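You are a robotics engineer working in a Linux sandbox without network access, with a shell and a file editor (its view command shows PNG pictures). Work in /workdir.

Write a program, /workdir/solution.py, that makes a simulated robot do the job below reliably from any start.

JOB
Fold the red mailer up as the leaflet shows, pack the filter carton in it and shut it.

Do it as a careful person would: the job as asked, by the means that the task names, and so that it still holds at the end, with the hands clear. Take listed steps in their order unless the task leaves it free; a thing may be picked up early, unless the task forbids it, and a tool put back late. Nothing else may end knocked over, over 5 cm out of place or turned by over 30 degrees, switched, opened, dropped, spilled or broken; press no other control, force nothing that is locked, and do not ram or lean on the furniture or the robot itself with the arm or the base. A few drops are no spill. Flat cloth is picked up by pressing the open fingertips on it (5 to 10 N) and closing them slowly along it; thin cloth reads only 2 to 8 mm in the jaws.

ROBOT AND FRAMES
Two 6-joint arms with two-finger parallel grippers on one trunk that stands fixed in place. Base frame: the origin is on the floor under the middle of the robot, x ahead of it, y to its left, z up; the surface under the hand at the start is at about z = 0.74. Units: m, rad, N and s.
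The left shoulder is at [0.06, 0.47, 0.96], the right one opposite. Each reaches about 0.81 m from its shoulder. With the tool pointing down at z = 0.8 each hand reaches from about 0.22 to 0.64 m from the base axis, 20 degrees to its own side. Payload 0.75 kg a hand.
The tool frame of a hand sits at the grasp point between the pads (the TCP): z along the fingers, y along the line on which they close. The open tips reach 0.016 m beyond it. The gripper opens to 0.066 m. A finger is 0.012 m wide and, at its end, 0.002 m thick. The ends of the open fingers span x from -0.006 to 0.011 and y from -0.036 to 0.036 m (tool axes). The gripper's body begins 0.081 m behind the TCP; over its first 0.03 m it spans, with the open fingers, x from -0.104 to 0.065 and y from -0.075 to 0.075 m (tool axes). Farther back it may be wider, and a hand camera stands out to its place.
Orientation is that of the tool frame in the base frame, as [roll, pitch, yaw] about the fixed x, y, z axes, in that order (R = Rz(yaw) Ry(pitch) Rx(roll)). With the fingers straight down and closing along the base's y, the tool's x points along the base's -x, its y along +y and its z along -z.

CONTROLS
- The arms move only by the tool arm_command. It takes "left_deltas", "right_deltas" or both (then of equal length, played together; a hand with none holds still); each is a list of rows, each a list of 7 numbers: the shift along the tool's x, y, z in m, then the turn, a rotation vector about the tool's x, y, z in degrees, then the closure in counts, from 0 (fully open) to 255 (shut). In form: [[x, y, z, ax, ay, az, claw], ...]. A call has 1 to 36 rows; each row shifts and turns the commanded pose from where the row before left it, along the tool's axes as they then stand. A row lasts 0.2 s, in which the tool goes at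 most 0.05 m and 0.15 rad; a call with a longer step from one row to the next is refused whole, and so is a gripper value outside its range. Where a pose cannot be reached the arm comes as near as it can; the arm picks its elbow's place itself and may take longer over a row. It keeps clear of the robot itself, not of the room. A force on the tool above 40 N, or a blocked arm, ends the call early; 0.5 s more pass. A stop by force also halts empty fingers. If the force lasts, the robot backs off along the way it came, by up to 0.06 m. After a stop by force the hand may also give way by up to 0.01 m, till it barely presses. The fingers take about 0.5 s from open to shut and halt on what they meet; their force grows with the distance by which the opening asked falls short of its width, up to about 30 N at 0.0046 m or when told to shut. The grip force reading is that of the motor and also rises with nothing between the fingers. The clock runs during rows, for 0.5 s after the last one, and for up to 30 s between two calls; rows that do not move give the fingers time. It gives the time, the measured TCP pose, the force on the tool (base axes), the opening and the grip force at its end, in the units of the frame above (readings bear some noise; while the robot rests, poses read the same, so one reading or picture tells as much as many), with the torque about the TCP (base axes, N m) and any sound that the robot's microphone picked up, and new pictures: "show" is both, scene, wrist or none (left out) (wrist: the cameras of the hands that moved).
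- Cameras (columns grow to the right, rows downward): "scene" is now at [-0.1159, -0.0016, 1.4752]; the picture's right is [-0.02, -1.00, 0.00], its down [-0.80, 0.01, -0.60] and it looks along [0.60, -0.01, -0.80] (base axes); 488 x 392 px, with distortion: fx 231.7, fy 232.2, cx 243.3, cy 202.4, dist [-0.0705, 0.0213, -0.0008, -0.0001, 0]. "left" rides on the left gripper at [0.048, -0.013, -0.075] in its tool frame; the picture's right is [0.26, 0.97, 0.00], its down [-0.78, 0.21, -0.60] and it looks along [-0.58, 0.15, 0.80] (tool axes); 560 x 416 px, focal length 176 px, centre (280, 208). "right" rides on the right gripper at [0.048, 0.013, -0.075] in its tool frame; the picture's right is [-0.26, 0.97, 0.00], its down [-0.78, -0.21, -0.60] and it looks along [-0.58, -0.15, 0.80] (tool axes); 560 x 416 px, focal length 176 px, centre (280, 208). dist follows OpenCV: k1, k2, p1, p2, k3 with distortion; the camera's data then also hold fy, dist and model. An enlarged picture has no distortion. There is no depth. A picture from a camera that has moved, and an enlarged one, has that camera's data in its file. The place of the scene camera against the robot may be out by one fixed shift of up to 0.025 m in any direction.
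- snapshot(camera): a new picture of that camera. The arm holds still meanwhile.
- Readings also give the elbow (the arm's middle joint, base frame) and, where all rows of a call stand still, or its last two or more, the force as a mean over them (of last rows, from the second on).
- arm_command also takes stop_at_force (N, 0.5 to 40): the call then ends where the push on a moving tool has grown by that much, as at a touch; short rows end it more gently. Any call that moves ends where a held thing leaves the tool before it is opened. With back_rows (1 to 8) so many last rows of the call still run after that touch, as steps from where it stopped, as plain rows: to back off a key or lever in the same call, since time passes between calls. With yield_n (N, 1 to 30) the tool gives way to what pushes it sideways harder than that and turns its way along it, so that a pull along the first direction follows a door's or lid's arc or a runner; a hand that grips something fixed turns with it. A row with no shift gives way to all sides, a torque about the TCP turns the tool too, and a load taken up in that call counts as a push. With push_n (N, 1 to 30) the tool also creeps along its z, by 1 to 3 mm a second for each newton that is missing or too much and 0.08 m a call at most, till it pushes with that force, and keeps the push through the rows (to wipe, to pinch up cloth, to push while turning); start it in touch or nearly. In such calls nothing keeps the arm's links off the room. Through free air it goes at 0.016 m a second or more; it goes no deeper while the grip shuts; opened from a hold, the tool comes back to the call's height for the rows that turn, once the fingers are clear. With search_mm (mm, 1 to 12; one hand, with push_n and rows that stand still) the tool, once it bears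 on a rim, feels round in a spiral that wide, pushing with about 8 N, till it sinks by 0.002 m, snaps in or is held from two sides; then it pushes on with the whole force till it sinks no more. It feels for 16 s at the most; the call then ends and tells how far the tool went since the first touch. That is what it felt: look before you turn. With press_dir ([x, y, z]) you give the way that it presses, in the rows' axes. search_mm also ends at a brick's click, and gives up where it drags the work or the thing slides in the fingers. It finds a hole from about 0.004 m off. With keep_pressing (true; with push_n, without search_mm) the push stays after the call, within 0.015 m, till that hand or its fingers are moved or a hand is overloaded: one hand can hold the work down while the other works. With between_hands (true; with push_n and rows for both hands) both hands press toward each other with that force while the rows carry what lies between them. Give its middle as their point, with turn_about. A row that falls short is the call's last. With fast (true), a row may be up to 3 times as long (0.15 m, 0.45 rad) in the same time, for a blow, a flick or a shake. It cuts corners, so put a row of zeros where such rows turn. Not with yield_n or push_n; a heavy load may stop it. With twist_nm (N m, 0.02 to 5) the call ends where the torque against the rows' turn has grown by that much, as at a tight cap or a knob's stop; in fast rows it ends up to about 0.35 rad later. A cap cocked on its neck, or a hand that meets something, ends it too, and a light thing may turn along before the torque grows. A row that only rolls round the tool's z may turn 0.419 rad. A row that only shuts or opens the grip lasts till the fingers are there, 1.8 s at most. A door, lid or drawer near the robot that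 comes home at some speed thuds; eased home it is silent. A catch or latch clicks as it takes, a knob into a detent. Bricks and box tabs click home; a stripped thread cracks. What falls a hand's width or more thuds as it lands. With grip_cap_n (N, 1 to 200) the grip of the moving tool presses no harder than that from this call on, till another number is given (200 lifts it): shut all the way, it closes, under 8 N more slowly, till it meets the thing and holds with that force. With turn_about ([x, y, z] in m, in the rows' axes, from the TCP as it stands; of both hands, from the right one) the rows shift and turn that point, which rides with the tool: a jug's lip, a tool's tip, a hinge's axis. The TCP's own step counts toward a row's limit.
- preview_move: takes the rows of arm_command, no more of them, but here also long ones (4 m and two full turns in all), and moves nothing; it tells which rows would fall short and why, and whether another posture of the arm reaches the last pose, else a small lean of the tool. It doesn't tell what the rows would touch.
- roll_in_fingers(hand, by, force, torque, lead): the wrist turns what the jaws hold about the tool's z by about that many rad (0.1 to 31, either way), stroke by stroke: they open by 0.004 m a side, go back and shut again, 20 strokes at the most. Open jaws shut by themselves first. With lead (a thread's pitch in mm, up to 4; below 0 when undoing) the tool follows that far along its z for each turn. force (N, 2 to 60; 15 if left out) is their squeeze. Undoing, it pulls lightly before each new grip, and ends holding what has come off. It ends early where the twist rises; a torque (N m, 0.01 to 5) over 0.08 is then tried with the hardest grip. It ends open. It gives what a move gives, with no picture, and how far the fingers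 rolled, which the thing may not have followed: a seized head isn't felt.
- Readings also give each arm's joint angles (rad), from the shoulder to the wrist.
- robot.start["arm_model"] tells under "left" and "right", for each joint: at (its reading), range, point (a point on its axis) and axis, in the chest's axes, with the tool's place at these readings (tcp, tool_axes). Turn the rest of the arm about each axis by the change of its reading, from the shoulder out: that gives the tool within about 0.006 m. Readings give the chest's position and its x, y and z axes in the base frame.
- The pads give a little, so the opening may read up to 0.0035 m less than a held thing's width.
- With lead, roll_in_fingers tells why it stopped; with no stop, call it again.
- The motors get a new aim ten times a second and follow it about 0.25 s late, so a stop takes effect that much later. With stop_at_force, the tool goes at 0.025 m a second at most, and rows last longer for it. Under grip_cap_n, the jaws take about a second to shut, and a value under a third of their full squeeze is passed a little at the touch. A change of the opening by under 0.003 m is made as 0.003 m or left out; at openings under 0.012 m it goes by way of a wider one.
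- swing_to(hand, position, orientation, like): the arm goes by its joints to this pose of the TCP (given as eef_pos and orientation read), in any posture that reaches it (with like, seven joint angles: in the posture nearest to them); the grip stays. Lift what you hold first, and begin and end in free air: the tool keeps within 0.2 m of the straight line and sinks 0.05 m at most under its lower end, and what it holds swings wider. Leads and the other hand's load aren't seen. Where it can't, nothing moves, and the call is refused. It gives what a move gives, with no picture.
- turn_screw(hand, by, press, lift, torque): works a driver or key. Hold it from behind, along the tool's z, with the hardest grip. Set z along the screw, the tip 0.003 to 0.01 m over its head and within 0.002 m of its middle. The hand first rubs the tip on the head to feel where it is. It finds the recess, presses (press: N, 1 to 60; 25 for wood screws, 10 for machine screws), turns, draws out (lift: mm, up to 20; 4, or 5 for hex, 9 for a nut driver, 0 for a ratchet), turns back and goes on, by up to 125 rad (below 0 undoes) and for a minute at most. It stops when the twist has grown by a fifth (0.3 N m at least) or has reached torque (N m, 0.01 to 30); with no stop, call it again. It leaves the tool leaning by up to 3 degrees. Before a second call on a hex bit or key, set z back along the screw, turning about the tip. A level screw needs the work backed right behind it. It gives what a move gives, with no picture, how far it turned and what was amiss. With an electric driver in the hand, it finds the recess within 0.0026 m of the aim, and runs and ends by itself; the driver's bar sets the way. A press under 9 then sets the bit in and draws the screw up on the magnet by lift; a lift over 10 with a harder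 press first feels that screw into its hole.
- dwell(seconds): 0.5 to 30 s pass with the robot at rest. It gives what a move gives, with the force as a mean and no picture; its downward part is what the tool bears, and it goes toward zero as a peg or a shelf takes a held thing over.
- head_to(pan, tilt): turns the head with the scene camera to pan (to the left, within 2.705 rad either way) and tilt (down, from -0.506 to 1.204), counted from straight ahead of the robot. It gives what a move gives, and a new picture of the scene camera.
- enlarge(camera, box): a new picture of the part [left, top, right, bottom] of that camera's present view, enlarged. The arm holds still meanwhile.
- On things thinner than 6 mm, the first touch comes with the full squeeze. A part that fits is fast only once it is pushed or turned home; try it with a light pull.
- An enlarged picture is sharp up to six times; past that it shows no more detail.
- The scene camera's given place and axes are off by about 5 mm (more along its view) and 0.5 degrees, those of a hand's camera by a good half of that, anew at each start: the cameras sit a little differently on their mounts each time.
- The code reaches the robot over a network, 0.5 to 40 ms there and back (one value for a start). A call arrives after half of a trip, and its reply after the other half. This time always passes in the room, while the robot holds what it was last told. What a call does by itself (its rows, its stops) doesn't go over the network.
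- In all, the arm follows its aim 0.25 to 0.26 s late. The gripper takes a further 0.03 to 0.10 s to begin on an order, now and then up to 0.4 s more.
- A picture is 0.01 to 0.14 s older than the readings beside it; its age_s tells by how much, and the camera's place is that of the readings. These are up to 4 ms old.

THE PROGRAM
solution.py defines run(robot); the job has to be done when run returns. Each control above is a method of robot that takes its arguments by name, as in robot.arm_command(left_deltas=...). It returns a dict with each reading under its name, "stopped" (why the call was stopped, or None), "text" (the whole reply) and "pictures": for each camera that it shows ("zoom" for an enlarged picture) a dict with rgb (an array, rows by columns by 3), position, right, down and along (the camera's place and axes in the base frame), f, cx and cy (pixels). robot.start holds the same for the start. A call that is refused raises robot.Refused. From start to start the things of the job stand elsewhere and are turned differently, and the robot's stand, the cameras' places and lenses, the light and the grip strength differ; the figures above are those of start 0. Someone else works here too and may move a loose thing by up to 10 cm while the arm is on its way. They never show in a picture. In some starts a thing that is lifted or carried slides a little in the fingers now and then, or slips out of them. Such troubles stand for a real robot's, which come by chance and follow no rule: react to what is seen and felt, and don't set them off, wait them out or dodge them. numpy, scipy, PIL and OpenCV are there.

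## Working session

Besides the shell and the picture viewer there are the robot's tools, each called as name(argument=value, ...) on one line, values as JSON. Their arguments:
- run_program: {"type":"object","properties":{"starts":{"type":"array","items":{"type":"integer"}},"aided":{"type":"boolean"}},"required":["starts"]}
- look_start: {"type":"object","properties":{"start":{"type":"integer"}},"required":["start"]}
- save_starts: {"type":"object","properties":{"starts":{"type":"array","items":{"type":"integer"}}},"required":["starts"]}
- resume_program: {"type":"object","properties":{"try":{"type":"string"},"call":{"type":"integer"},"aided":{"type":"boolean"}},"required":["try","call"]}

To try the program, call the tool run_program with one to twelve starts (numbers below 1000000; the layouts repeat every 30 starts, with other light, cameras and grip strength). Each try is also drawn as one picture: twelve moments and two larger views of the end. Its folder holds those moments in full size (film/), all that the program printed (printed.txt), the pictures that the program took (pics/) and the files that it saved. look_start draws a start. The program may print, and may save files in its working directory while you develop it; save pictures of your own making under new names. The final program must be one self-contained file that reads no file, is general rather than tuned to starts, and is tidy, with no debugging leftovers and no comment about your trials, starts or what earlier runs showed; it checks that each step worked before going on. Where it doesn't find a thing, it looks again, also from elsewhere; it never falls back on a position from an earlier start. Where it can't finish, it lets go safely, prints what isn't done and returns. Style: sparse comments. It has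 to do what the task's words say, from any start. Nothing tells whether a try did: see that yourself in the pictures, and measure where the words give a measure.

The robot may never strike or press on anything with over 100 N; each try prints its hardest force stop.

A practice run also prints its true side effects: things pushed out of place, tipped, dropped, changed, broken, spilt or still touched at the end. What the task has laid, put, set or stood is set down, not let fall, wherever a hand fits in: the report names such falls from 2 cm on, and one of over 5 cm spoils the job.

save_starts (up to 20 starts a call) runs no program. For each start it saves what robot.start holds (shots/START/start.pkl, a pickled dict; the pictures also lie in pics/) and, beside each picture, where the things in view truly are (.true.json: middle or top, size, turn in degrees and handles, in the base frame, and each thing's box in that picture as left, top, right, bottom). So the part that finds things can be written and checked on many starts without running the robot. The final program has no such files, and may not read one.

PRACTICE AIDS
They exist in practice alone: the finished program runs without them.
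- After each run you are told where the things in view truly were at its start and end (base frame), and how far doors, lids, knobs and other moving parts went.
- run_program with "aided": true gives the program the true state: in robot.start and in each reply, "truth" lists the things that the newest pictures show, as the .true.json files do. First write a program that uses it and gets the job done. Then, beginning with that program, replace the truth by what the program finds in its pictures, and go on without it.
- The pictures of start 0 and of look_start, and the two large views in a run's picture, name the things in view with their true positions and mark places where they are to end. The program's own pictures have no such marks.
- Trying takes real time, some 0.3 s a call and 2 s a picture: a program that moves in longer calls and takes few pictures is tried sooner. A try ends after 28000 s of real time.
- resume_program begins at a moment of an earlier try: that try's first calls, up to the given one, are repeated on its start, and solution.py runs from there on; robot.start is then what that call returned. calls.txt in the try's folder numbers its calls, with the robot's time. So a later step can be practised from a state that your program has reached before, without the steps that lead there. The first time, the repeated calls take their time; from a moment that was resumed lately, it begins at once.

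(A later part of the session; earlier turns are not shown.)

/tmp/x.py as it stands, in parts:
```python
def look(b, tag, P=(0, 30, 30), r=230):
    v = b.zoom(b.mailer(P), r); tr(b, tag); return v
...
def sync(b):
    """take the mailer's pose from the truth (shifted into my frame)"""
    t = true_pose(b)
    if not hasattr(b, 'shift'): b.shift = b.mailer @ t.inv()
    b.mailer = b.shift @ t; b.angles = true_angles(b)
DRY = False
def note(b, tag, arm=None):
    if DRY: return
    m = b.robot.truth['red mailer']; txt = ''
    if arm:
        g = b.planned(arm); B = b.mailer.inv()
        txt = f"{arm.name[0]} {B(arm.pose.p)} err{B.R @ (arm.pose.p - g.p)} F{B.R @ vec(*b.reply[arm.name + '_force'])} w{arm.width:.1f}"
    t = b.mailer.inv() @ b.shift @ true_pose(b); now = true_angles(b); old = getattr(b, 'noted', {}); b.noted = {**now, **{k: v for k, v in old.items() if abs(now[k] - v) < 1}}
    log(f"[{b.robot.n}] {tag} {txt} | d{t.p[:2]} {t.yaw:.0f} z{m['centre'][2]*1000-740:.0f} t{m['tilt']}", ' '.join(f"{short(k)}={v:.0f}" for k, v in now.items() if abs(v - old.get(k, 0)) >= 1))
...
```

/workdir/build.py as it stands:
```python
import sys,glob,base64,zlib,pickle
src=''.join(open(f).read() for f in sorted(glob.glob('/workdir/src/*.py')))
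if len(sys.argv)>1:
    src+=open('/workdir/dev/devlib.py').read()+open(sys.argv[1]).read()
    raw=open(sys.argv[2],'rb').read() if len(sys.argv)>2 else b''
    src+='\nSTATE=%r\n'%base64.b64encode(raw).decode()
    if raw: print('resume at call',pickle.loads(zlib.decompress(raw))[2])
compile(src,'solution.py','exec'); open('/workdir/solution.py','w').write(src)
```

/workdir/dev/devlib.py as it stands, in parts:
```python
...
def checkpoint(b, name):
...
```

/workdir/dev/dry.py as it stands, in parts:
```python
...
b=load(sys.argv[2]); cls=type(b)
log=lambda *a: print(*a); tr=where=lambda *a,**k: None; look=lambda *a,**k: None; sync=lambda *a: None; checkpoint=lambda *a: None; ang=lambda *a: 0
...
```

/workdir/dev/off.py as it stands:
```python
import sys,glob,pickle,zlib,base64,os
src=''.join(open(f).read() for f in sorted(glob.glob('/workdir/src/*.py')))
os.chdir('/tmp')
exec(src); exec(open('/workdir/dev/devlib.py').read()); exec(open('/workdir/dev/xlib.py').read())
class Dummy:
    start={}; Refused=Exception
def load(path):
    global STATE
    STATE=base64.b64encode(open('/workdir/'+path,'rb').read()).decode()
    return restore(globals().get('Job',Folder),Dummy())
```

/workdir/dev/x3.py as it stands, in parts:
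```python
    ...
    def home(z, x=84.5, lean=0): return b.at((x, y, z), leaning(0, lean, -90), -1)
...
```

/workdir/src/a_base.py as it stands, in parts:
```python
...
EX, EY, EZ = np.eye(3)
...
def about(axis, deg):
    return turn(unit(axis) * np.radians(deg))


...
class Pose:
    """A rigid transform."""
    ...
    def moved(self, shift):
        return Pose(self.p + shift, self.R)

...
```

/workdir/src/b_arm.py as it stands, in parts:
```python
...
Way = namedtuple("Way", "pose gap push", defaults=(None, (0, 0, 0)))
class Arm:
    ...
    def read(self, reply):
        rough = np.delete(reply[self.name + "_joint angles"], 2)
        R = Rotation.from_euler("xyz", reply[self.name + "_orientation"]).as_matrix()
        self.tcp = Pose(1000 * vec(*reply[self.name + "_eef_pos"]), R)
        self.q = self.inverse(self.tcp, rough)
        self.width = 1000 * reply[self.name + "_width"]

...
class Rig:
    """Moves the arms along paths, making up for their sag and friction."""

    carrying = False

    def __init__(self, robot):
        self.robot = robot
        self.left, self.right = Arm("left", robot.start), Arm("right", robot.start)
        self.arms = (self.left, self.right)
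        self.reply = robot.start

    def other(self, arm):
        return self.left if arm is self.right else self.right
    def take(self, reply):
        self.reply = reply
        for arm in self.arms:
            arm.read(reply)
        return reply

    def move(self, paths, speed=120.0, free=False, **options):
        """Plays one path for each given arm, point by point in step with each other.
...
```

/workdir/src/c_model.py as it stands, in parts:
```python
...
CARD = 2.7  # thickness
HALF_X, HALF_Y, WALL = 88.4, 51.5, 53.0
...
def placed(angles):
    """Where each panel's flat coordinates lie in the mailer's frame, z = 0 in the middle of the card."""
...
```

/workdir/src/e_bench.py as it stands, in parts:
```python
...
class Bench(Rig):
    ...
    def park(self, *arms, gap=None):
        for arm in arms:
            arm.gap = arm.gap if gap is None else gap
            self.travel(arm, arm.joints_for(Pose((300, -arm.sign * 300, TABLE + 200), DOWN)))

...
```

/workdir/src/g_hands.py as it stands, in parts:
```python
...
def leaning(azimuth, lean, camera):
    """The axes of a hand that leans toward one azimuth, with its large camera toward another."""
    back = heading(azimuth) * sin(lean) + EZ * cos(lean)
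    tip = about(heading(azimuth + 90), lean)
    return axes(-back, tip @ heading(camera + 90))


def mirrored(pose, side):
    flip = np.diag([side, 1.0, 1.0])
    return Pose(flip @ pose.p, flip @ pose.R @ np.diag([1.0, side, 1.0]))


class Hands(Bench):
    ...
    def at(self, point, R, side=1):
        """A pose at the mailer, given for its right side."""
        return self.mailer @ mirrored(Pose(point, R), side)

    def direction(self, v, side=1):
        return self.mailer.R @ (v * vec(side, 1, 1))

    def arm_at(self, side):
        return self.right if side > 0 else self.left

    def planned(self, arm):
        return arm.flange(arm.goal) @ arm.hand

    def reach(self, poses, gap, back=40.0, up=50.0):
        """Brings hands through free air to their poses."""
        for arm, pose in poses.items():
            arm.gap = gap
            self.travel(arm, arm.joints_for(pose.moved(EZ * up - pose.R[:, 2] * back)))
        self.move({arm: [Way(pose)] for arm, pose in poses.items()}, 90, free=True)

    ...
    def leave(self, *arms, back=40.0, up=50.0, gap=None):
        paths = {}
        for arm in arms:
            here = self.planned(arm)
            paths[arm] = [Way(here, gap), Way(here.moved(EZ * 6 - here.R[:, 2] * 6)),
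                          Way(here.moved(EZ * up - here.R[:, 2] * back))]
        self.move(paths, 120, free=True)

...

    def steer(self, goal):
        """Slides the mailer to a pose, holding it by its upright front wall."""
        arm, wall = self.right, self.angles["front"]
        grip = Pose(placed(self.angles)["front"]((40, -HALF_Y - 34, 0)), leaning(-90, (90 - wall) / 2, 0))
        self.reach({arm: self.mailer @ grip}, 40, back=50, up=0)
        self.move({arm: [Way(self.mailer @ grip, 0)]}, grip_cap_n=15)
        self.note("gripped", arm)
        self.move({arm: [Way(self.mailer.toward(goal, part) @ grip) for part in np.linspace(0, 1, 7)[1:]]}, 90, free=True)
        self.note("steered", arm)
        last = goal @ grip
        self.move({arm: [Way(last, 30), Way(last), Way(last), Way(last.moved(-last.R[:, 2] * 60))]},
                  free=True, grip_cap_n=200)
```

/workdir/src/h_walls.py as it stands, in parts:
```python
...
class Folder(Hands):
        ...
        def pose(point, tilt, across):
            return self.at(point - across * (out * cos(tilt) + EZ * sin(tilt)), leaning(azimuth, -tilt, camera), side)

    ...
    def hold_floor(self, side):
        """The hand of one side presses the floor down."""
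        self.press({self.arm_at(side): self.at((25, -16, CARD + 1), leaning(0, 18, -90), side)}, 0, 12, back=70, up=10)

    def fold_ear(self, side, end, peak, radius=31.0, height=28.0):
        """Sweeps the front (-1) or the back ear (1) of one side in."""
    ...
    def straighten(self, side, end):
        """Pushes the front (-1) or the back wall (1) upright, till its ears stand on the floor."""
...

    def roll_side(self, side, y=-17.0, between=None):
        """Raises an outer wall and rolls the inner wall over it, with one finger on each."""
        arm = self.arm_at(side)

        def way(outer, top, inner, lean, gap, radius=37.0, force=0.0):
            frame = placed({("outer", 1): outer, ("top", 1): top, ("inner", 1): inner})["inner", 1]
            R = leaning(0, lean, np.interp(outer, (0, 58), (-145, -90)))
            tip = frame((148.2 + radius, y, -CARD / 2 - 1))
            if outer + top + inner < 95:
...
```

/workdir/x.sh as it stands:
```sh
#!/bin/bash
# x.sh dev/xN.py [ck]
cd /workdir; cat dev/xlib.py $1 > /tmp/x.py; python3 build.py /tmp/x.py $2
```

```bash
cd /workdir; cat $(ls -d runs/* | tail -1)/log.txt
```

```text
[235] pre l [-83.3 -19.9  20.3] err[-1.3 -2.9 -3.7] F[ 4.5  3.1 -1.4] w17.9 | d[-3.   0.2] -0 z2 t0 
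      13.6 88.7 83.4 82.9
[236] dwelt l [-85.7 -20.1  22.5] err[-3.7 -3.1 -1.5] F[ 0.5 -1.  -0.9] w16.0 | d[-4.  -0.8] -0 z3 t1 Louter=89 Ltop=77 Linner=93
      4.3 88.9 76.9 93.1
[237] pinch l [-87.4 -19.4  19.9] err[-2.9 -2.4 -4.1] F[ 4.4  2.2 -2.1] w9.0 | d[-3.   0.2] -0 z2 t0 Louter=90 Ltop=70 Linner=110
      9.3 89.9 70.3 109.8
[238] down 12 l [-87.6 -19.1  19.6] err[-3.1 -2.1 -3.4] F[-1.8 -2.1 10.3] w8.7 | d[-3.   0.2] -0 z2 t0 
      12.5 89.9 70.4 109.7
[239] down 16 l [-87.4 -19.3  19. ] err[-2.9 -2.3 -2. ] F[-2.2 -1.7 16. ] w8.7 | d[-3.   0.2] -0 z1 t0 Ltop=76 Linner=104
      12.8 89.8 75.9 104.4
   KEY 240 heard click
   SOUND 240 heard: click
[240] down 19 l [-87.3 -19.3  18.2] err[-2.8 -2.3  0.2] F[-1.5 -1.9 19.8] w8.7 | d[-3.   0.2] -0 z1 t0 Ltop=81 Linner=100
      12.7 90.1 80.7 99.7
[241] down 21 l [-86.9 -18.9  16.8] err[-2.4 -1.9  2.8] F[-1.7 -1.5 21.7] w9.0 | d[-3.   0.2] -0 z1 t0 front=88 back=88 Ltop=83 Linner=98
      13.8 90.4 82.7 97.7
[242] down 22 l [-87.2 -18.6  10.8] err[-2.7 -1.6  0.8] F[-0.7  0.3 20.1] w9.2 | d[-3.   0.2] -0 z2 t0 Ltop=84 Linner=97
      12.9 90.0 83.8 96.7
[244] eased l [-87.8 -19.    8.6] err[-0.6 -0.4 -2.2] F[ 5.1  4.4 -2. ] w23.8 | d[-3.   0.2] -0 z1 t0 
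      0.2 89.5 83.1 96.1
done: calls 244 real 34
```

```bash
cd /workdir
python3 - <<'EOF'
import re
s=open('src/h_walls.py').read()
i=s.index('    def roll_side(')
s=s[:i]+'''    def roll_side(self, side, y=-17.0):
        """Raises an outer wall, rolls the inner wall over it and presses its tab home."""
        arm, holder = self.arm_at(side), self.arm_at(-side)

        def way(outer, top, inner, lean, gap, radius=37.0, force=0.0):
            frame = placed({("outer", 1): outer, ("top", 1): top, ("inner", 1): inner})["inner", 1]
            R = leaning(0, lean, np.interp(outer, (0, 70), (-175, -90)))
            tip = frame((148.2 + radius, y, -CARD / 2 - 1))
            if outer + top + inner < 95:
                tip = frame((199.3, y, 0)) - 11 * EZ
            return Way(self.at(tip + gap / 2 * R[:, 1], R, side), gap, self.direction(force * frame.R[:, 2], side))

        # The other hand tips the mailer, so that a finger fits under the flat wall.
        grip = self.grasp_front(-side, 50, 30, 25)
        tipped = mirrored(Pose((-88, 0, 3), about(EY, -4)) @ Pose((88, 0, 0)), side)
        self.move({holder: [Way(self.mailer @ Pose(tipped.p, about(EY, -4 * side)) @ grip)]}, 40)
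        self.note("lifted", holder)
        R = leaning(0, 40, -175)
        self.reach({arm: self.at((216, y, 7), R, side)}, 0)
        self.move({arm: [Way(self.at((196, y, 7), R, side))]}, 40)
        self.move({arm: [way(12, 3, 2, 40, 0), way(16, 6, 4, 38, 0)],
                   holder: [Way(self.mailer @ grip), Way(self.mailer @ grip, None, -5 * EZ)]}, 30)
        self.note("down", arm)
        self.move({arm: [way(*stage) for stage in (
            (26, 10, 8, 34, 0), (40, 11, 10, 30, 0), (55, 11, 10, 24, 0), (70, 11, 10, 20, 0, 40),
            (88, 12, 10, 18, 0, 39, 1), (90, 25, 12, 18, 30, 38, 2), (90, 40, 12, 18, 50, 37, 3),
            (90, 60, 12, 18, 58, 37, 3), (90, 80, 12, 18, 58, 37, 3), (90, 100, 12, 18, 52, 37, 3),
            (90, 115, 15, 16, 44, 37, 3))]}, 40)
        self.note("over", arm)
        self.release(holder)
        self.park(holder)
        self.move({arm: [way(90, 115, 30, 12, 36, 37, 2)]}, 30)
        self.take(self.robot.dwell(seconds=8))
        self.note("dwelt", arm)
        self.move({arm: [way(90, 100, 55, 7, 28, 37, 2), way(90, 95, 68, 3, 22, 37, 1), way(90, 90, 80, 0, 15)]}, 30)
        self.note("rolled", arm)
        return self.seat_tab(side, y)

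    def seat_tab(self, side, y):
        """Pinches a double wall lightly and strokes it down till its tab clicks into the floor."""
        arm = self.arm_at(side)

        def way(z, force):
            return Way(self.at((84.5, y, z), leaning(0, 0, -90), side), 0, -force * EZ)

        self.sounds = []
        self.move({arm: [way(24, 6)] * 7}, 30, grip_cap_n=12)
        self.note("pinched", arm)
        for z, force in ((23, 12), (21, 16), (18, 19), (15, 21), (12, 22), (10, 25)):
            clicked = "click" in self.sounds
            self.move({arm: [way(z, force)]}, 20)
            self.note("down %d" % force, arm)
            if clicked:
                break
        self.release(arm, 26)
        return "click" in self.sounds
'''
open('src/h_walls.py','w').write(s)
s=open('src/g_hands.py').read()
i=s.index('    def steer(')
s=s[:i]+'''    def grasp_front(self, side, x, radius, force):
        """The hand of one side takes the upright front wall. Returns its pose in the mailer's frame."""
        arm = self.arm_at(side)
        R = about(EX, (90 - self.angles["front"]) / 2) @ leaning(0, 15, 0)
        grip = mirrored(Pose(placed(self.angles)["front"]((x, -HALF_Y - radius, 0)), R), side)
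        self.reach({arm: self.mailer @ grip}, 40, back=50, up=0)
        self.move({arm: [Way(self.mailer @ grip, 0)] * 5}, grip_cap_n=force)
        self.note("gripped", arm)
        return grip

    def release(self, arm, gap=30, back=60):
        """Stops pressing, opens the fingers and draws them back."""
        here = Pose(arm.pose.p, self.planned(arm).R)
        self.move({arm: [Way(here), Way(here, gap), Way(here), Way(here), Way(here.moved(-here.R[:, 2] * back))]},
                  free=True, grip_cap_n=200)

'''+s[i:]
open('src/g_hands.py','w').write(s)
s=open('src/b_arm.py').read()
s=s.replace('''        self.reply = robot.start

    def other''','''        self.reply, self.sounds = robot.start, []

    def other''').replace('''        self.reply = reply
        for arm''','''        self.reply = reply
        self.sounds = self.sounds + re.findall(r"\\w+", str(reply.get("heard", "")))
        for arm''').replace("    carrying = False\n","    carrying, sounds = False, []\n")
open('src/b_arm.py','w').write(s)
EOF
cat > dev/x2.py <<'EOF'
def experiment(b):
    L, R = b.left, b.right
    for side in (1, -1):
        b.hold_floor(-side)
        for end in (-1, 1):
            b.fold_ear(side, end, 142); b.angles[('front ear' if end < 0 else 'back ear'), side] = 85
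        if side < 0:
            b.straighten(side, 1); b.straighten(side, -1)
        b.leave(b.arm_at(-side), back=80, up=10)
        b.park(L, R)
    look(b, 'ears'); sync(b)
    checkpoint(b, 'ears')
    for side in (-1, 1):
        log('CLICK', b.roll_side(side))
        b.angles.update({(k, side): 90 for k in ('outer', 'top', 'inner')})
        b.park(L, R); look(b, 'side', r=160); sync(b); checkpoint(b, 'side%d' % side)
EOF
python3 dev/dry.py dev/x2.py runs/031_start19/ck_C.pkl q; ./x.sh dev/x2.py runs/031_start19/ck_C.pkl
```

```text
CLICK False
CLICK False
resume at call 145
```

resume_program(try="031_start19", call=145, aided=true)

```text
start 19: the program ran to its end; ended at 550 s after 82 calls; force stops 0; side effects: none; picture: runs/048_start19/film.png
truly, at the start (base frame, m): red mailer middle [0.371, -0.014, 0.741], turned -3.0 degrees; filter carton middle [0.377, -0.326, 0.754], turned 134.0 degrees; red mailer inside top [0.372, -0.01, 0.743], turned -3.0 degrees; red mailer back wall middle [0.375, 0.065, 0.741], turned to -0.0 degrees (shut 90.0, open 0.0); red mailer lid middle [0.379, 0.141, 0.741], turned to -0.0 degrees (shut 90.0, open 0.0); red mailer left back ear middle [0.268, 0.068, 0.741], turned to 0.0 degrees (shut 90.0, open 0.0); red mailer left lid wing middle [0.283, 0.146, 0.741], turned to 0.0 degrees (shut 90.0, open 0.0); red mailer left outer wall middle [0.257, -0.008, 0.741], turned to -0.0 degrees (shut 90.0, open 0.0); red mailer right back ear middle [0.482, 0.058, 0.741], turned to 0.0 degrees (shut 90.0, open 0.0); red mailer right lid wing middle [0.475, 0.137, 0.741], turned to 0.0 degrees (shut 90.0, open 0.0); red mailer tuck flap middle [0.383, 0.213, 0.741], turned to -0.0 degrees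 (shut 90.0, open 0.0); red mailer left wall top middle [0.227, -0.006, 0.741], turned to -0.0 degrees (shut 90.0, open 0.0); red mailer right outer wall middle [0.486, -0.019, 0.741], turned to -0.0 degrees (shut 90.0, open 0.0); red mailer front wall middle [0.368, -0.091, 0.741], turned to 0.0 degrees (shut 90.0, open 0.0); red mailer left inner wall middle [0.198, -0.005, 0.741], turned to -0.0 degrees (shut 90.0, open 0.0); red mailer left front ear middle [0.26, -0.085, 0.741], turned to -0.0 degrees (shut 90.0, open 0.0)
truly, at the end (base frame, m): red mailer middle [0.37, 0.335, 0.743], turned -3.0 degrees; filter carton middle [0.377, -0.326, 0.754], turned 134.0 degrees; red mailer inside top [0.37, 0.339, 0.745], turned -3.0 degrees; red mailer front wall middle [0.367, 0.281, 0.77], turned to 84.9 degrees (shut 90.0, open 0.0); red mailer left front ear middle [0.281, 0.308, 0.77], turned to 84.0 degrees (shut 90.0, open 0.0); red mailer right front ear middle [0.455, 0.298, 0.77], turned to 84.2 degrees (shut 90.0, open 0.0); red mailer left inner wall middle [0.271, 0.34, 0.805], turned to 43.8 degrees (shut 90.0, open 0.0); red mailer left outer wall middle [0.265, 0.341, 0.764], turned to 50.2 degrees (shut 90.0, open 0.0); red mailer back wall middle [0.373, 0.391, 0.77], turned to 78.4 degrees (shut 90.0, open 0.0); red mailer left wall top middle [0.249, 0.341, 0.788], turned to 53.0 degrees (shut 90.0, open 0.0); red mailer left back ear middle [0.284, 0.374, 0.773], turned to 83.4 degrees (shut 90.0, open 0.0); red mailer right back ear middle [0.459, 0.364, 0.773], turned to 82.7 degrees (shut 90.0, open 0.0); red mailer right outer wall middle [0.485, 0.328, 0.744], turned to 0.2 degrees (shut 90.0, open 0.0); red mailer lid middle [0.374, 0.407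, 0.844], turned to 0.0 degrees (shut 90.0, open 0.0); red mailer right wall top middle [0.514, 0.326, 0.744], turned to 1.2 degrees (shut 90.0, open 0.0); red mailer left lid wing middle [0.278, 0.411, 0.845], turned to 3.3 degrees (shut 90.0, open 0.0)
truly, parts that move: red mailer back wall turns from 90 (shut) to 0 (open) degrees: -0 at the start, -0.1 to 142.4 on the way, 78.4 at the end; red mailer lid turns from 90 (shut) to 0 (open) degrees: -0 at the start, -0.1 to 4.9 on the way, 0 at the end; red mailer left back ear turns from 90 (shut) to 0 (open) degrees: 0 at the start, -13.2 to 140.7 on the way, 83.4 at the end; red mailer left lid wing turns from 90 (shut) to 0 (open) degrees: 0 at the start, 0 to 16.6 on the way, 3.3 at the end; red mailer left outer wall turns from 90 (shut) to 0 (open) degrees: -0 at the start, -0 to 90 on the way, 50.2 at the end; red mailer right back ear turns from 90 (shut) to 0 (open) degrees: 0 at the start, -13.2 to 140.1 on the way, 82.7 at the end; red mailer right lid wing turns from 90 (shut) to 0 (open) degrees: 0 at the start, 0 to 0.5 on the way, 0.4 at the end; red mailer tuck flap turns from 90 (shut) to 0 (open) degrees: -0 at the start, -0 to 37.4 on the way, 14.6 at the end
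EXC
```

```bash
cd /workdir; cat $(ls -d runs/* | tail -1)/log.txt | cut -c1-200
```

```text
[150] at ear r [112.6 -72.7  27.2] err[ 2.2  0.4 -0.8] F[ 2.8 -2.3  2. ] w0.0 | d[-0.  0.] -0 z1 t0 
[152] peak r [ 62.4 -31.6  28.2] err[-1.9 -1.4  0.2] F[ 3.  -1.6  2.5] w0.0 | d[-0.  0.] -0 z1 t0 front=74 Rfear=142
[153] dwelt r [ 61.6 -31.1  27.2] err[-2.8 -0.9 -0.8] F[ 1.5 -0.5  2.7] w0.0 | d[-0.  0.] -0 z1 t0 
[154] released r [100.  -26.   27.5] err[ 0.5  0.4 -0.5] F[-2.5  4.  -4. ] w0.0 | d[-0.  0.] -0 z1 t0 Rfear=85
[157] at ear r [109.3  74.1  29.2] err[-1.  -0.4  1.2] F[ 2.1 -4.5  2.3] w0.0 | d[-0.  0.] -0 z1 t0 
[159] peak r [63.2 31.9 27.7] err[-0.4 -0.7 -0.3] F[ 4.2 -3.7  3.1] w0.0 | d[-0.  0.] -0 z1 t0 back=72 Rbear=136
[160] dwelt r [61.9 33.5 27.7] err[-1.7  1.  -0.3] F[ 2.4 -2.2  1.7] w0.0 | d[-0.  0.] -0 z1 t0 Rbear=140
[161] released r [99.8 27.3 27.2] err[-0.3 -0.7 -0.8] F[ 1.4 -4.1  2.6] w0.0 | d[-0.  0.] -0 z1 t0 Rbear=83
[170] at ear l [-110.5  -72.    29.2] err[-0.1  1.1  1.2] F[-1.9 -2.2  2.3] w0.0 | d[-0.  0.] -0 z1 t0 front=76 Lfear=-2
[172] peak l [-62.9 -31.4  28.9] err[ 1.5 -1.2  0.9] F[-3.3 -1.5  2.2] w0.0 | d[-0.  0.] -0 z1 t0 front=75 Lfear=139
[173] dwelt l [-61.  -30.9  28.5] err[ 3.4 -0.8  0.5] F[-2.2 -0.7  1.6] w0.0 | d[-0.  0.] -0 z1 t0 Lfear=141
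[174] released l [-98.8 -26.9  25.8] err[ 0.7 -0.5 -2.2] F[ 2.6  3.4 -3.6] w0.0 | d[-0.  0.] -0 z1 t0 Lfear=84
[177] at ear l [-110.3   74.2   28.8] err[ 0.  -0.3  0.8] F[-3.3 -3.9  3.3] w0.0 | d[-0.  0.] -0 z1 t0 Lbear=1
[179] peak l [-63.   33.6  27.6] err[ 0.6  1.  -0.4] F[-3.6 -3.4  2.8] w0.0 | d[-0.  0.] -0 z1 t0 Lbear=138
[180] dwelt l [-61.8  34.1  26.9] err[ 1.8  1.6 -1.1] F[-2.3 -2.3  2.5] w0.0 | d[0. 1.] -0 z1 t0 Lbear=141
[181] released l [-98.2  27.8  27.9] err[ 1.9 -0.2 -0.1] F[-1.5 -4.2  2.2] w0.0 | d[0. 1.] -0 z1 t0 Lbear=84
[185] upright l [-99.6  49.6  97.2] err[ 0.4  1.6 -2.8] F[ 3.7  8.6 -2.2] w0.0 | d[-1.  1.] -0 z1 t0 back=93 lid=3 Lwing=17
[190] upright l [-69.6 -59.5  38.8] err[ 0.4 -1.5  0.8] F[-4.1 -7.5  3.5] w0.0 | d[-1.  1.] -0 z1 t0 front=93 back=84 lid=2 Lwing=4
[196] ears | box [401.  19. 741.] -89.0 0  front=85? back=84? lid=2? tuck=15? Lfear=84 Lbear=84 Lwing=4 Rfear=85 Rbear=83 Rtop=1
== checkpoint ears at call 196, t=475.0
[199] gripped r [ 46.8 -54.5  32.1] err[-3.2 -0.4  0.8] F[ 2.3 -0.8  3.6] w1.7 | d[-0. -1.] -0 z2 t0 front=86 back=83
[200] lifted r [ 53.1 -53.9  35.4] err[ 0.9  0.2 -1.4] F[-5.1  4.7 -2.3] w1.7 | d[ 4.  -0.1] -0 z8 t3 Router=2
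[204] down l [-193.2  -16.7   27.2] err[-1.6  0.3 -2.7] F[-2.1 -1.7 -3. ] w0.0 | d[ 3.  -0.1] -0 z2 t0 Louter=11 Ltop=7 Linner=6 Router=1
[206] over l [-74.8 -16.6  23.8] err[-1.2  0.4  0.4] F[-3.5 -3.6  3.3] w43.7 | d[ 3.  -0.1] -0 z1 t0 Lfear=89 Lbear=89 Louter=88 Ltop=89 Linner=50
[210] dwelt l [-77.3 -15.9  20.2] err[-0.6  1.1  1.4] F[-1.8 -2.   1.6] w35.8 | d[-3.   0.1] -1 z1 t0 Ltop=91 Linner=54
[211] rolled l [-78.8 -15.1  22.4] err[1.6 1.9 4.1] F[-4.7 -3.8  4.4] w19.6 | d[1. 2.] -0 z2 t1 Louter=89 Linner=71
[212] pinched l [-86.  -18.6  21.3] err[-1.5 -1.6 -2.7] F[ 4.1  3.8 -1.6] w19.6 | d[-6.  -1.9] -0 z2 t0 Linner=72
[213] down 12 l [-86.6 -18.5  20.4] err[-2.1 -1.5 -2.6] F[ 2.5  2.1 17.4] w19.6 | d[-7.  -1.9] -0 z1 t0 Ltop=90
[214] down 16 l [-86.6 -18.5  20.3] err[-2.1 -1.5 -0.7] F[ 1.3  0.6 20.8] w19.6 | d[-7.  -1.9] -0 z1 t0 
[215] down 19 l [-86.6 -18.5  20.2] err[-2.1 -1.5  2.2] F[-1.3 -2.1 23.6] w19.6 | d[-7.  -1.9] -0 z1 t0 
[216] down 21 l [-86.3 -18.4  20.1] err[-1.8 -1.4  5.1] F[-2.5 -2.8 26.2] w19.6 | d[-7.  -1.9] -0 z1 t0 Ltop=88 Linner=75
[217] down 22 l [-85.9 -18.3  19.2] err[-1.4 -1.3  7.2] F[-4.1 -5.8 29.4] w19.9 | d[-7.  -1.9] -0 z1 t0 Louter=90 Ltop=86 Linner=77
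[218] down 25 l [-85.9 -18.3  18.7] err[-1.4 -1.3  8.7] F[-5.5 -6.2 29.8] w19.9 | d[-7.  -1.9] -0 z1 t0 
CLICK False
[223] side | box [362. 339. 879.] 48.0 73  front=83 back=83 tuck=15 Lfear=89 Lbear=89 Louter=86 Ltop=71 Linner=63 Lwing=4 Rfear=84 Rbear=83
== checkpoint side-1 at call 223, t=539.0
[226] gripped l [-48.9 -52.8  28.6] err[ 1.1  2.5 -2.5] F[-0.4  2.8  1.1] w0.0 | d[ 2.4 -8.6] -51 z3 t0 front=85 back=78 lid=0 Lfear=84 Lbear=83 Louter=50 Ltop=53 Linner=44
[227] lifted l [-52.  -55.4  35.6] err[ 0.3 -0.1 -1.1] F[-0.1  0.2 -4. ] w0.0 | d[ 2.4 -8.6] -51 z3 t0 
Traceback (most recent call last):
  File "solution.py", line 1123, in run
    try: experiment(b)
         ~~~~~~~~~~^^^
  File "solution.py", line 1164, in experiment
    log('CLICK', b.roll_side(side))
                 ~~~~~~~~~~~^^^^^^
  File "solution.py", line 1014, in roll_side
    self.reach({arm: self.at((216, y, 7), R, side)}, 0)
    ~~~~~~~~~~^^^^^^^^^^^^^^^^^^^^^^^^^^^^^^^^^^^^^^^^^
  File "solution.py", line 813, in reach
    self.travel(arm, arm.joints_for(pose.moved(EZ * up - pose.R[:, 2] * back)))
    ~~~~~~~~~~~^^^^^^^^^^^^^^^^^^^^^^^^^^^^^^^^^^^^^^^^^^^^^^^^^^^^^^^^^^^^^^^^
  File "solution.py", line 688, in travel
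    return self.swing(arm, best[1], **options)
           ~~~~~~~~~~^^^^^^^^^^^^^^^^^^^^^^^^^
  File "solution.py", line 295, in swing
    return self.play({arm: [(q, arm.gap, np.zeros(3)) for q in joints]}, True, **options)
           ~~~~~~~~~^^^^^^^^^^^^^^^^^^^^^^^^^^^^^^^^^^^^^^^^^^^^^^^^^^^^^^^^^^^^^^^^^^^^^
  File "solution.py", line 306, in play
    raise Failure(f"the {arm.name} arm cannot reach where it has to go")
<run_path>.Failure: the right arm cannot reach where it has to go

done: calls 227 real 323
```

```bash
cd /workdir; python3 - <<'EOF'
s=open('src/h_walls.py').read()
i=s.index('        self.move({arm: [way(90, 115, 30, 12, 36, 37, 2)]}, 30)')
s=s[:i]+'''        self.move({arm: [way(90, 115, 30, 10, 36, 37, 2)]}, 30)
        self.take(self.robot.dwell(seconds=6))
        self.note("dwelt", arm)
        self.move({arm: [way(90, 100, 55, 2, 28, 37, 2), way(90, 95, 66, -4, 23, 36, 1)]}, 30)
        self.note("rolled", arm)
        return self.seat_tab(side, y)

    def seat_tab(self, side, y):
        """Squeezes a double wall shut and strokes it down in a light grip till its tab clicks into the floor."""
        arm = self.arm_at(side)

        def way(x, z, lean, gap, force=0.0):
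            return Way(self.at((x, y, z), leaning(0, lean, -90), side), gap, -force * EZ)

        self.sounds = []
        for stage in ((82, 24, -1, 15), (84, 24, 3, 9), (84.5, 24, 0, 0)):
            self.move({arm: [way(*stage)] * 2}, 30)
            self.note("squeezed", arm)
        if arm.width > 11.5:
            return False
        self.move({arm: [way(84.5, 24, 0, 13, 3)] * 2}, 30)
        self.note("eased", arm)
        self.move({arm: [way(84.5, 24, 0, 0, 6)] * 6}, 30, grip_cap_n=12)
        self.note("pinched", arm)
        for z, force in ((23, 12), (21, 16), (18, 19), (15, 21), (12, 22), (10, 25)):
            clicked = "click" in self.sounds
            self.move({arm: [way(84.5, z, 0, 0, force)]}, 20)
            self.note("down %d" % force, arm)
            if clicked:
                break
        if "click" in self.sounds:
            self.release(arm, 26)
        return "click" in self.sounds
'''
open('src/h_walls.py','w').write(s)
EOF
cat > dev/x2.py <<'EOF'
def experiment(b):
    L, R = b.left, b.right
    for side in (-1, 1):
        if not b.roll_side(side) and not DRY: return
        b.angles.update({(k, side): 90 for k in ('outer', 'top', 'inner')})
        b.park(L, R); look(b, 'side', r=160); sync(b); checkpoint(b, 'side%d' % side)
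EOF
python3 dev/dry.py dev/x2.py runs/048_start19/ck_ears.pkl q; ./x.sh dev/x2.py runs/048_start19/ck_ears.pkl
```

```text
resume at call 196
```

resume_program(try="048_start19", call=196, aided=true)

```text
start 19: the program ran to its end; ended at 602 s after 59 calls; force stops 0; side effects: none; picture: runs/049_start19/film.png
truly, at the start (base frame, m): red mailer middle [0.371, -0.014, 0.741], turned -3.0 degrees; filter carton middle [0.377, -0.326, 0.754], turned 134.0 degrees; red mailer inside top [0.372, -0.01, 0.743], turned -3.0 degrees; red mailer back wall middle [0.375, 0.065, 0.741], turned to -0.0 degrees (shut 90.0, open 0.0); red mailer lid middle [0.379, 0.141, 0.741], turned to -0.0 degrees (shut 90.0, open 0.0); red mailer left back ear middle [0.268, 0.068, 0.741], turned to 0.0 degrees (shut 90.0, open 0.0); red mailer left lid wing middle [0.283, 0.146, 0.741], turned to 0.0 degrees (shut 90.0, open 0.0); red mailer left outer wall middle [0.257, -0.008, 0.741], turned to -0.0 degrees (shut 90.0, open 0.0); red mailer right back ear middle [0.482, 0.058, 0.741], turned to 0.0 degrees (shut 90.0, open 0.0); red mailer right lid wing middle [0.475, 0.137, 0.741], turned to 0.0 degrees (shut 90.0, open 0.0); red mailer tuck flap middle [0.383, 0.213, 0.741], turned to -0.0 degrees (shut 90.0, open 0.0); red mailer left wall top middle [0.227, -0.006, 0.741], turned to -0.0 degrees (shut 90.0, open 0.0); red mailer right outer wall middle [0.486, -0.019, 0.741], turned to -0.0 degrees (shut 90.0, open 0.0); red mailer front wall middle [0.368, -0.091, 0.741], turned to 0.0 degrees (shut 90.0, open 0.0); red mailer left inner wall middle [0.198, -0.005, 0.741], turned to -0.0 degrees (shut 90.0, open 0.0); red mailer left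 front ear middle [0.26, -0.085, 0.741], turned to -0.0 degrees (shut 90.0, open 0.0)
truly, at the end (base frame, m): red mailer middle [0.403, 0.019, 0.741], turned -89.0 degrees; filter carton middle [0.377, -0.326, 0.754], turned 134.0 degrees; red mailer inside top [0.407, 0.019, 0.743], turned -89.0 degrees; hair towel middle [0.376, 0.426, 0.763], its own corners [[0.356, 0.417, 0.745], [0.482, 0.329, 0.748], [0.467, 0.51, 0.745], [0.265, 0.562, 0.745]], 33% lying open; red mailer left lid wing middle [0.453, 0.116, 0.845], turned to 3.5 degrees (shut 90.0, open 0.0); red mailer left wall top middle [0.402, 0.105, 0.795], turned to 82.5 degrees (shut 90.0, open 0.0); red mailer right lid wing middle [0.458, -0.076, 0.845], turned to 0.4 degrees (shut 90.0, open 0.0); red mailer left front ear middle [0.372, 0.104, 0.767], turned to 89.4 degrees (shut 90.0, open 0.0); red mailer right wall top middle [0.405, -0.066, 0.795], turned to 81.0 degrees (shut 90.0, open 0.0); red mailer left outer wall middle [0.401, 0.108, 0.768], turned to 89.5 degrees (shut 90.0, open 0.0); red mailer left inner wall middle [0.402, 0.101, 0.77], turned to 96.7 degrees (shut 90.0, open 0.0); red mailer right outer wall middle [0.405, -0.069, 0.768], turned to 89.5 degrees (shut 90.0, open 0.0); red mailer left back ear middle [0.431, 0.105, 0.767], turned to 89.4 degrees (shut 90.0, open 0.0); red mailer right inner wall middle [0.405, -0.062, 0.77], turned to 98.1 degrees (shut 90.0, open 0.0); red mailer right back ear middle [0.435, -0.065, 0.767], turned to 89.4 degrees (shut 90.0, open 0.0); red mailer tuck flap middle [0.45, 0.02, 0.916], turned to 14.6 degrees (shut 90.0, open 0.0)
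truly, parts that move: red mailer back wall turns from 90 (shut) to 0 (open) degrees: -0 at the start, -0 to 92.6 on the way, 89 at the end; red mailer lid turns from 90 (shut) to 0 (open) degrees: -0 at the start, -0 to 3.4 on the way, 0.7 at the end; red mailer left back ear turns from 90 (shut) to 0 (open) degrees: 0 at the start, -0.7 to 140.7 on the way, 89.4 at the end; red mailer left lid wing turns from 90 (shut) to 0 (open) degrees: 0 at the start, 0 to 16.6 on the way, 3.5 at the end; red mailer left outer wall turns from 90 (shut) to 0 (open) degrees: -0 at the start, -0 to 90.4 on the way, 89.5 at the end; red mailer right back ear turns from 90 (shut) to 0 (open) degrees: 0 at the start, -0.7 to 140.1 on the way, 89.4 at the end; red mailer right lid wing turns from 90 (shut) to 0 (open) degrees: 0 at the start, 0 to 0.5 on the way, 0.4 at the end; red mailer tuck flap turns from 90 (shut) to 0 (open) degrees: -0 at the start, -0 to 14.7 on the way, 14.6 at the end
```

```bash
cd /workdir; cat $(ls -d runs/* | tail -1)/log.txt | cut -c1-200
```

```text
[199] gripped r [ 46.2 -53.4  31.7] err[-3.8  0.7  0.5] F[ 0.7 -0.8  1.2] w2.2 | d[-1.  1.] -0 z2 t0 front=86
[200] lifted r [ 52.9 -54.   35.3] err[ 0.7  0.2 -1.5] F[-6.1  4.5 -2.5] w1.7 | d[ 5.  -0.1] -0 z8 t3 back=83 Router=2
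[204] down l [-193.   -16.8   26.8] err[-1.4  0.2 -3.1] F[-1.9 -0.2 -3.9] w0.0 | d[ 3.  -0.1] -0 z1 t0 front=87 Louter=10 Ltop=7 Linner=6 Router=1
[206] over l [-75.1 -18.1  23.2] err[-1.6 -1.1 -0.2] F[-2.3 -3.3  2.5] w44.5 | d[ 3.  -0.1] -0 z1 t0 Lfear=89 Lbear=89 Louter=88 Ltop=88 Linner=51
[210] dwelt l [-77.4 -16.3  20.5] err[-0.6  0.7  1.1] F[-3.7 -1.9  2.5] w35.8 | d[-2.  0.] -1 z1 t0 front=86 Ltop=90 Linner=55
[211] rolled l [-80.9 -16.4  22. ] err[-1.8  0.6  0.7] F[-4.8 -3.1  1.2] w23.5 | d[-2.  1.] -0 z2 t0 Louter=89 Linner=68
   STOPPED 212 stopped in row 3 (left hand): the held thing left the tool; the commanded pose is now the measured one
[213] squeezed l [-82.5 -17.1  22.8] err[-0.5 -0.1 -1.2] F[ 4.8  4.7 -0.8] w15.1 | d[0. 1.] -0 z1 t0 Ltop=74 Linner=97
[214] squeezed l [-84.  -17.9  22.5] err[ 0.  -0.9 -1.5] F[ 5.3  2.8 -1.1] w9.0 | d[ 1. -0.] -0 z4 t2 Louter=90 Ltop=71 Linner=109
[215] squeezed l [-84.5 -17.7  22.5] err[-0.  -0.7 -1.5] F[-4.9 -4.2  0.8] w8.1 | d[-0.  0.] -0 z2 t0 Ltop=72 Linner=108
[216] eased l [-84.6 -18.7  20.6] err[-0.1 -1.7 -3.4] F[-1.5 -0.7  2.8] w13.2 | d[-0.  0.] -0 z1 t0 Linner=106
[217] pinched l [-84.5 -18.7  20.4] err[-0.  -1.7 -3.6] F[-2.2 -1.   5.8] w8.7 | d[-0.  0.] -0 z1 t0 Ltop=75
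[218] down 12 l [-84.2 -18.5  20.1] err[ 0.3 -1.5 -2.9] F[-0.6 -0.9 15.6] w8.7 | d[-0.  0.] -0 z1 t0 
   KEY 219 heard click
   SOUND 219 heard: click
[219] down 16 l [-84.3 -18.4  19.3] err[ 0.2 -1.4 -1.7] F[-1.6 -0.9 19. ] w8.7 | d[-0.  0.] -0 z1 t0 Ltop=80 Linner=101
[220] down 19 l [-84.4 -18.8  16.6] err[ 0.1 -1.8 -1.4] F[ 4.8  3.9 19.6] w9.0 | d[-0.  0.] -0 z2 t0 front=88 back=88 Ltop=83 Linner=98
[225] side | box [401.  19. 741.] -89.0 0  front=88? back=88? tuck=15? Lfear=89 Lbear=89 Louter=90 Ltop=82 Linner=97 Lwing=4 Rfear=84 Rbear=83
== checkpoint side-1 at call 225, t=537.8
[228] gripped l [-46.2 -50.7  31.5] err[3.8 1.7 0.2] F[-3.2 -1.4  2.2] w2.0 | d[0. 2.] -0 z2 t0 Linner=97
[229] lifted l [-52.6 -52.8  34.1] err[-0.4 -0.4 -2.8] F[ 4.   3.4 -3.1] w2.0 | d[-5.   0.1] -0 z6 t3 
[233] down r [193.2 -18.   24.7] err[ 1.6 -1.  -5.2] F[ 2.5 -1.3 -2.7] w0.0 | d[-4.   1.1] -0 z2 t0 Router=10 Rtop=7 Rinner=6
[235] over r [ 75.8 -18.5  18.4] err[ 2.3 -1.5 -5. ] F[ 3.9 -4.5  2.5] w44.5 | d[-3.   1.1] -0 z1 t0 front=89 Rfear=89 Rbear=89 Router=88 Rtop=88 Rinner=55
[239] dwelt r [ 77.1 -17.5  16.2] err[ 0.3 -0.5 -3.2] F[ 3.2 -3.4  2.2] w35.6 | d[2. 1.] 1 z1 t0 Rtop=97 Rinner=50
[240] rolled r [ 79.6 -17.5  19.1] err[ 0.5 -0.5 -2.2] F[ 6.2 -4.5  1.4] w24.1 | d[0. 2.] -0 z2 t0 Router=89 Rtop=98 Rinner=61
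[241] squeezed r [ 80.5 -16.9  23.8] err[-1.5  0.1 -0.2] F[-6.   5.2 -1.8] w17.6 | d[-0.9  3. ] -0 z4 t2 Rtop=83 Rinner=84
   STOPPED 242 stopped in row 3 (right hand): the held thing left the tool; the commanded pose is now the measured one
[243] squeezed r [ 84.3 -18.   19.7] err[ 0.3 -1.  -4.3] F[-7.2  4.2 -3.4] w8.1 | d[-2.  1.] -0 z5 t2 Router=90 Rtop=72 Rinner=108
[244] squeezed r [ 85.5 -17.9  21.3] err[ 1.  -0.9 -2.7] F[ 6.6 -5.1  0.9] w8.1 | d[0. 2.] -0 z3 t1 
[245] eased r [ 85.4 -19.   19.1] err[ 0.9 -2.  -4.9] F[ 3.3 -2.1  1. ] w13.2 | d[0. 2.] -0 z1 t0 Rtop=77 Rinner=102
[246] pinched r [ 85.7 -18.9  18.3] err[ 1.2 -1.9 -5.7] F[ 4.  -2.5  4.5] w8.4 | d[0. 2.] -0 z1 t0 
[247] down 12 r [ 85.7 -18.9  18.3] err[ 1.2 -1.9 -4.7] F[ 2.8 -1.4 11.1] w8.4 | d[0. 2.] -0 z1 t0 
[248] down 16 r [ 85.7 -18.7  18.2] err[ 1.2 -1.7 -2.8] F[-2.8  5.1 20.6] w8.4 | d[0. 2.] -0 z1 t0 Rtop=78
   KEY 249 heard click
   SOUND 249 heard: click
[249] down 19 r [ 85.7 -18.6  17.9] err[ 1.2 -1.6 -0.1] F[-3.1  2.7 25. ] w8.4 | d[0. 2.] -0 z1 t0 Rtop=80 Rinner=100
[250] down 21 r [ 85.5 -18.6  17.8] err[ 1.  -1.6  2.8] F[ 4.3 -2.8 25. ] w8.4 | d[0. 2.] -0 z1 t0 
[255] side | box [403.  19. 741.] -89.0 0  front=89? back=89? tuck=15? Lfear=89 Lbear=89 Louter=90 Ltop=82 Linner=97 Lwing=4 Rfear=89 Rbear=89 Router=90 Rtop=81 Rinner=98
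== checkpoint side1 at call 255, t=601.6
done: calls 255 real 176
```

```bash
cd /workdir; ls runs/049_start19/pics runs/049_start19/film; python3 - <<'EOF'
import json,glob
t=json.load(open(glob.glob('/workdir/shots/19/pics/*scene.true.json')[0]))
L=t if isinstance(t,list) else t.get('things',t)
for e in L:
    if 'carton' in e['name'] or e['name'] in('red mailer','red mailer tuck flap','red mailer inside','red mailer left lid wing'): print(e)
print([e['name'] for e in L])
EOF
```

```text
runs/049_start19/film:
00_297s.png
01_314s.png
02_334s.png
03_361s.png
04_384s.png
05_413s.png
06_469s.png
07_500s.png
08_527s.png
09_562s.png
10_592s.png
11_602s.png

runs/049_start19/pics:
242_zoom.json
242_zoom.png
273_zoom.json
273_zoom.png
305_zoom.json
305_zoom.png
{'name': 'red mailer', 'centre': [0.371, -0.014, 0.741], 'size': [0.176, 0.103, 0.003], 'yaw': -3.0, 'tilt': 0, 'foot_top_z': [0.74, 0.743], 'box': [156, 154, 198, 202]}
{'name': 'filter carton', 'centre': [0.377, -0.326, 0.754], 'size': [0.05, 0.1, 0.028], 'yaw': 134.0, 'tilt': 0, 'foot_top_z': [0.74, 0.768], 'box': [236, 132, 265, 152]}
{'name': 'red mailer inside', 'top': [0.372, -0.01, 0.743], 'size': [0.132, 0.076], 'yaw': -3.0}
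{'name': 'red mailer left lid wing', 'centre': [0.283, 0.146, 0.741], 'handles': [[0.267, 0.158, 0.741]], 'moves': 'turns', 'axis': [0.05, 1.0, 0.0], 'pivot': [0.302, 0.143, 0.741], 'now': 0.0, 'shut_open': [90.0, 0.0], 'box': [128, 206, 154, 225]}
{'name': 'red mailer tuck flap', 'centre': [0.383, 0.213, 0.741], 'handles': [[0.384, 0.228, 0.741]], 'moves': 'turns', 'axis': [1.0, -0.05, 0.0], 'pivot': [0.382, 0.19, 0.741], 'now': -0.0, 'shut_open': [90.0, 0.0], 'box': [106, 182, 125, 219]}
['red mailer', 'filter carton', 'red mailer inside', 'red mailer back wall', 'red mailer lid', 'red mailer left back ear', 'red mailer left lid wing', 'red mailer left outer wall', 'red mailer right back ear', 'red mailer right lid wing', 'red mailer tuck flap', 'red mailer left wall top', 'red mailer right outer wall', 'red mailer front wall', 'red mailer left inner wall', 'red mailer left front ear']
```

View /workdir/runs/049_start19/pics/305_zoom.png

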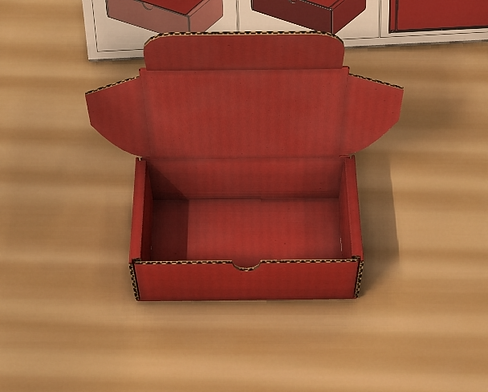

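```bash
cd /workdir; python3 - <<'EOF'
import json,glob
for s in range(30):
    t=json.load(open(glob.glob(f'/workdir/shots/{s}/pics/*scene.true.json')[0]))
    L=t if isinstance(t,list) else t.get('things',t)
    d={e['name']:e for e in L}
    m,c=d.get('red mailer'),d.get('filter carton')
    print(s, m and (m['centre'][:2],m['yaw']), c and (c['centre'][:2],c['yaw'],c['size']), sep=' ')
EOF
```

```text
0 ([0.32, -0.027], -107.0) ([0.503, -0.26], -161.0, [0.05, 0.1, 0.028])
1 ([0.376, 0.095], 138.0) ([0.298, -0.257], 150.0, [0.05, 0.1, 0.028])
2 ([0.416, -0.071], -38.0) ([0.428, -0.268], 60.0, [0.05, 0.1, 0.028])
3 ([0.337, 0.02], -112.0) ([0.383, -0.232], -70.0, [0.05, 0.1, 0.028])
4 ([0.347, 0.029], -82.0) ([0.44, -0.258], 113.0, [0.05, 0.1, 0.028])
5 ([0.376, -0.019], -75.0) ([0.416, -0.303], -129.0, [0.05, 0.1, 0.028])
6 ([0.428, -0.032], -26.0) ([0.343, -0.255], 91.0, [0.05, 0.1, 0.028])
7 ([0.309, -0.033], -100.0) ([0.472, -0.268], -114.0, [0.05, 0.1, 0.028])
8 ([0.337, 0.039], -110.0) ([0.409, -0.227], 76.0, [0.05, 0.1, 0.028])
9 ([0.4, -0.072], 54.0) ([0.502, -0.257], 96.0, [0.05, 0.1, 0.028])
10 ([0.38, 0.038], -65.0) ([0.49, -0.276], -47.0, [0.05, 0.1, 0.028])
11 ([0.344, -0.007], -95.0) ([0.462, -0.269], 82.0, [0.05, 0.1, 0.028])
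12 ([0.387, -0.052], -101.0) ([0.524, -0.291], 148.0, [0.05, 0.1, 0.028])
13 ([0.401, -0.014], 135.0) ([0.397, -0.32], 63.0, [0.05, 0.1, 0.028])
14 ([0.335, -0.039], -98.0) ([0.474, -0.262], 90.0, [0.05, 0.1, 0.028])
15 ([0.34, -0.021], -110.0) ([0.438, -0.249], -47.0, [0.05, 0.1, 0.028])
16 ([0.411, -0.02], -26.0) ([0.45, -0.255], 43.0, [0.05, 0.1, 0.028])
17 ([0.332, -0.039], -86.0) ([0.472, -0.243], 105.0, [0.05, 0.1, 0.028])
18 ([0.42, -0.112], -16.0) ([0.345, -0.288], 39.0, [0.05, 0.1, 0.028])
19 ([0.371, -0.014], -3.0) ([0.377, -0.326], 134.0, [0.05, 0.1, 0.028])
20 ([0.345, 0.039], -62.0) ([0.338, -0.258], 122.0, [0.05, 0.1, 0.028])
21 ([0.325, -0.069], -21.0) ([0.437, -0.262], 25.0, [0.05, 0.1, 0.028])
22 ([0.335, -0.034], -96.0) ([0.509, -0.244], 13.0, [0.05, 0.1, 0.028])
23 ([0.382, -0.058], -128.0) ([0.345, -0.266], -50.0, [0.05, 0.1, 0.028])
24 ([0.358, 0.003], -129.0) ([0.398, -0.262], -91.0, [0.05, 0.1, 0.028])
25 ([0.428, -0.05], 38.0) ([0.335, -0.271], 117.0, [0.05, 0.1, 0.028])
26 ([0.325, -0.025], -65.0) ([0.275, -0.254], 85.0, [0.05, 0.1, 0.028])
27 ([0.283, -0.037], -95.0) ([0.522, -0.243], 6.0, [0.05, 0.1, 0.028])
28 ([0.363, 0.016], -129.0) ([0.54, -0.277], -123.0, [0.05, 0.1, 0.028])
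29 ([0.345, 0.012], -97.0) ([0.407, -0.276], -113.0, [0.05, 0.1, 0.028])
```

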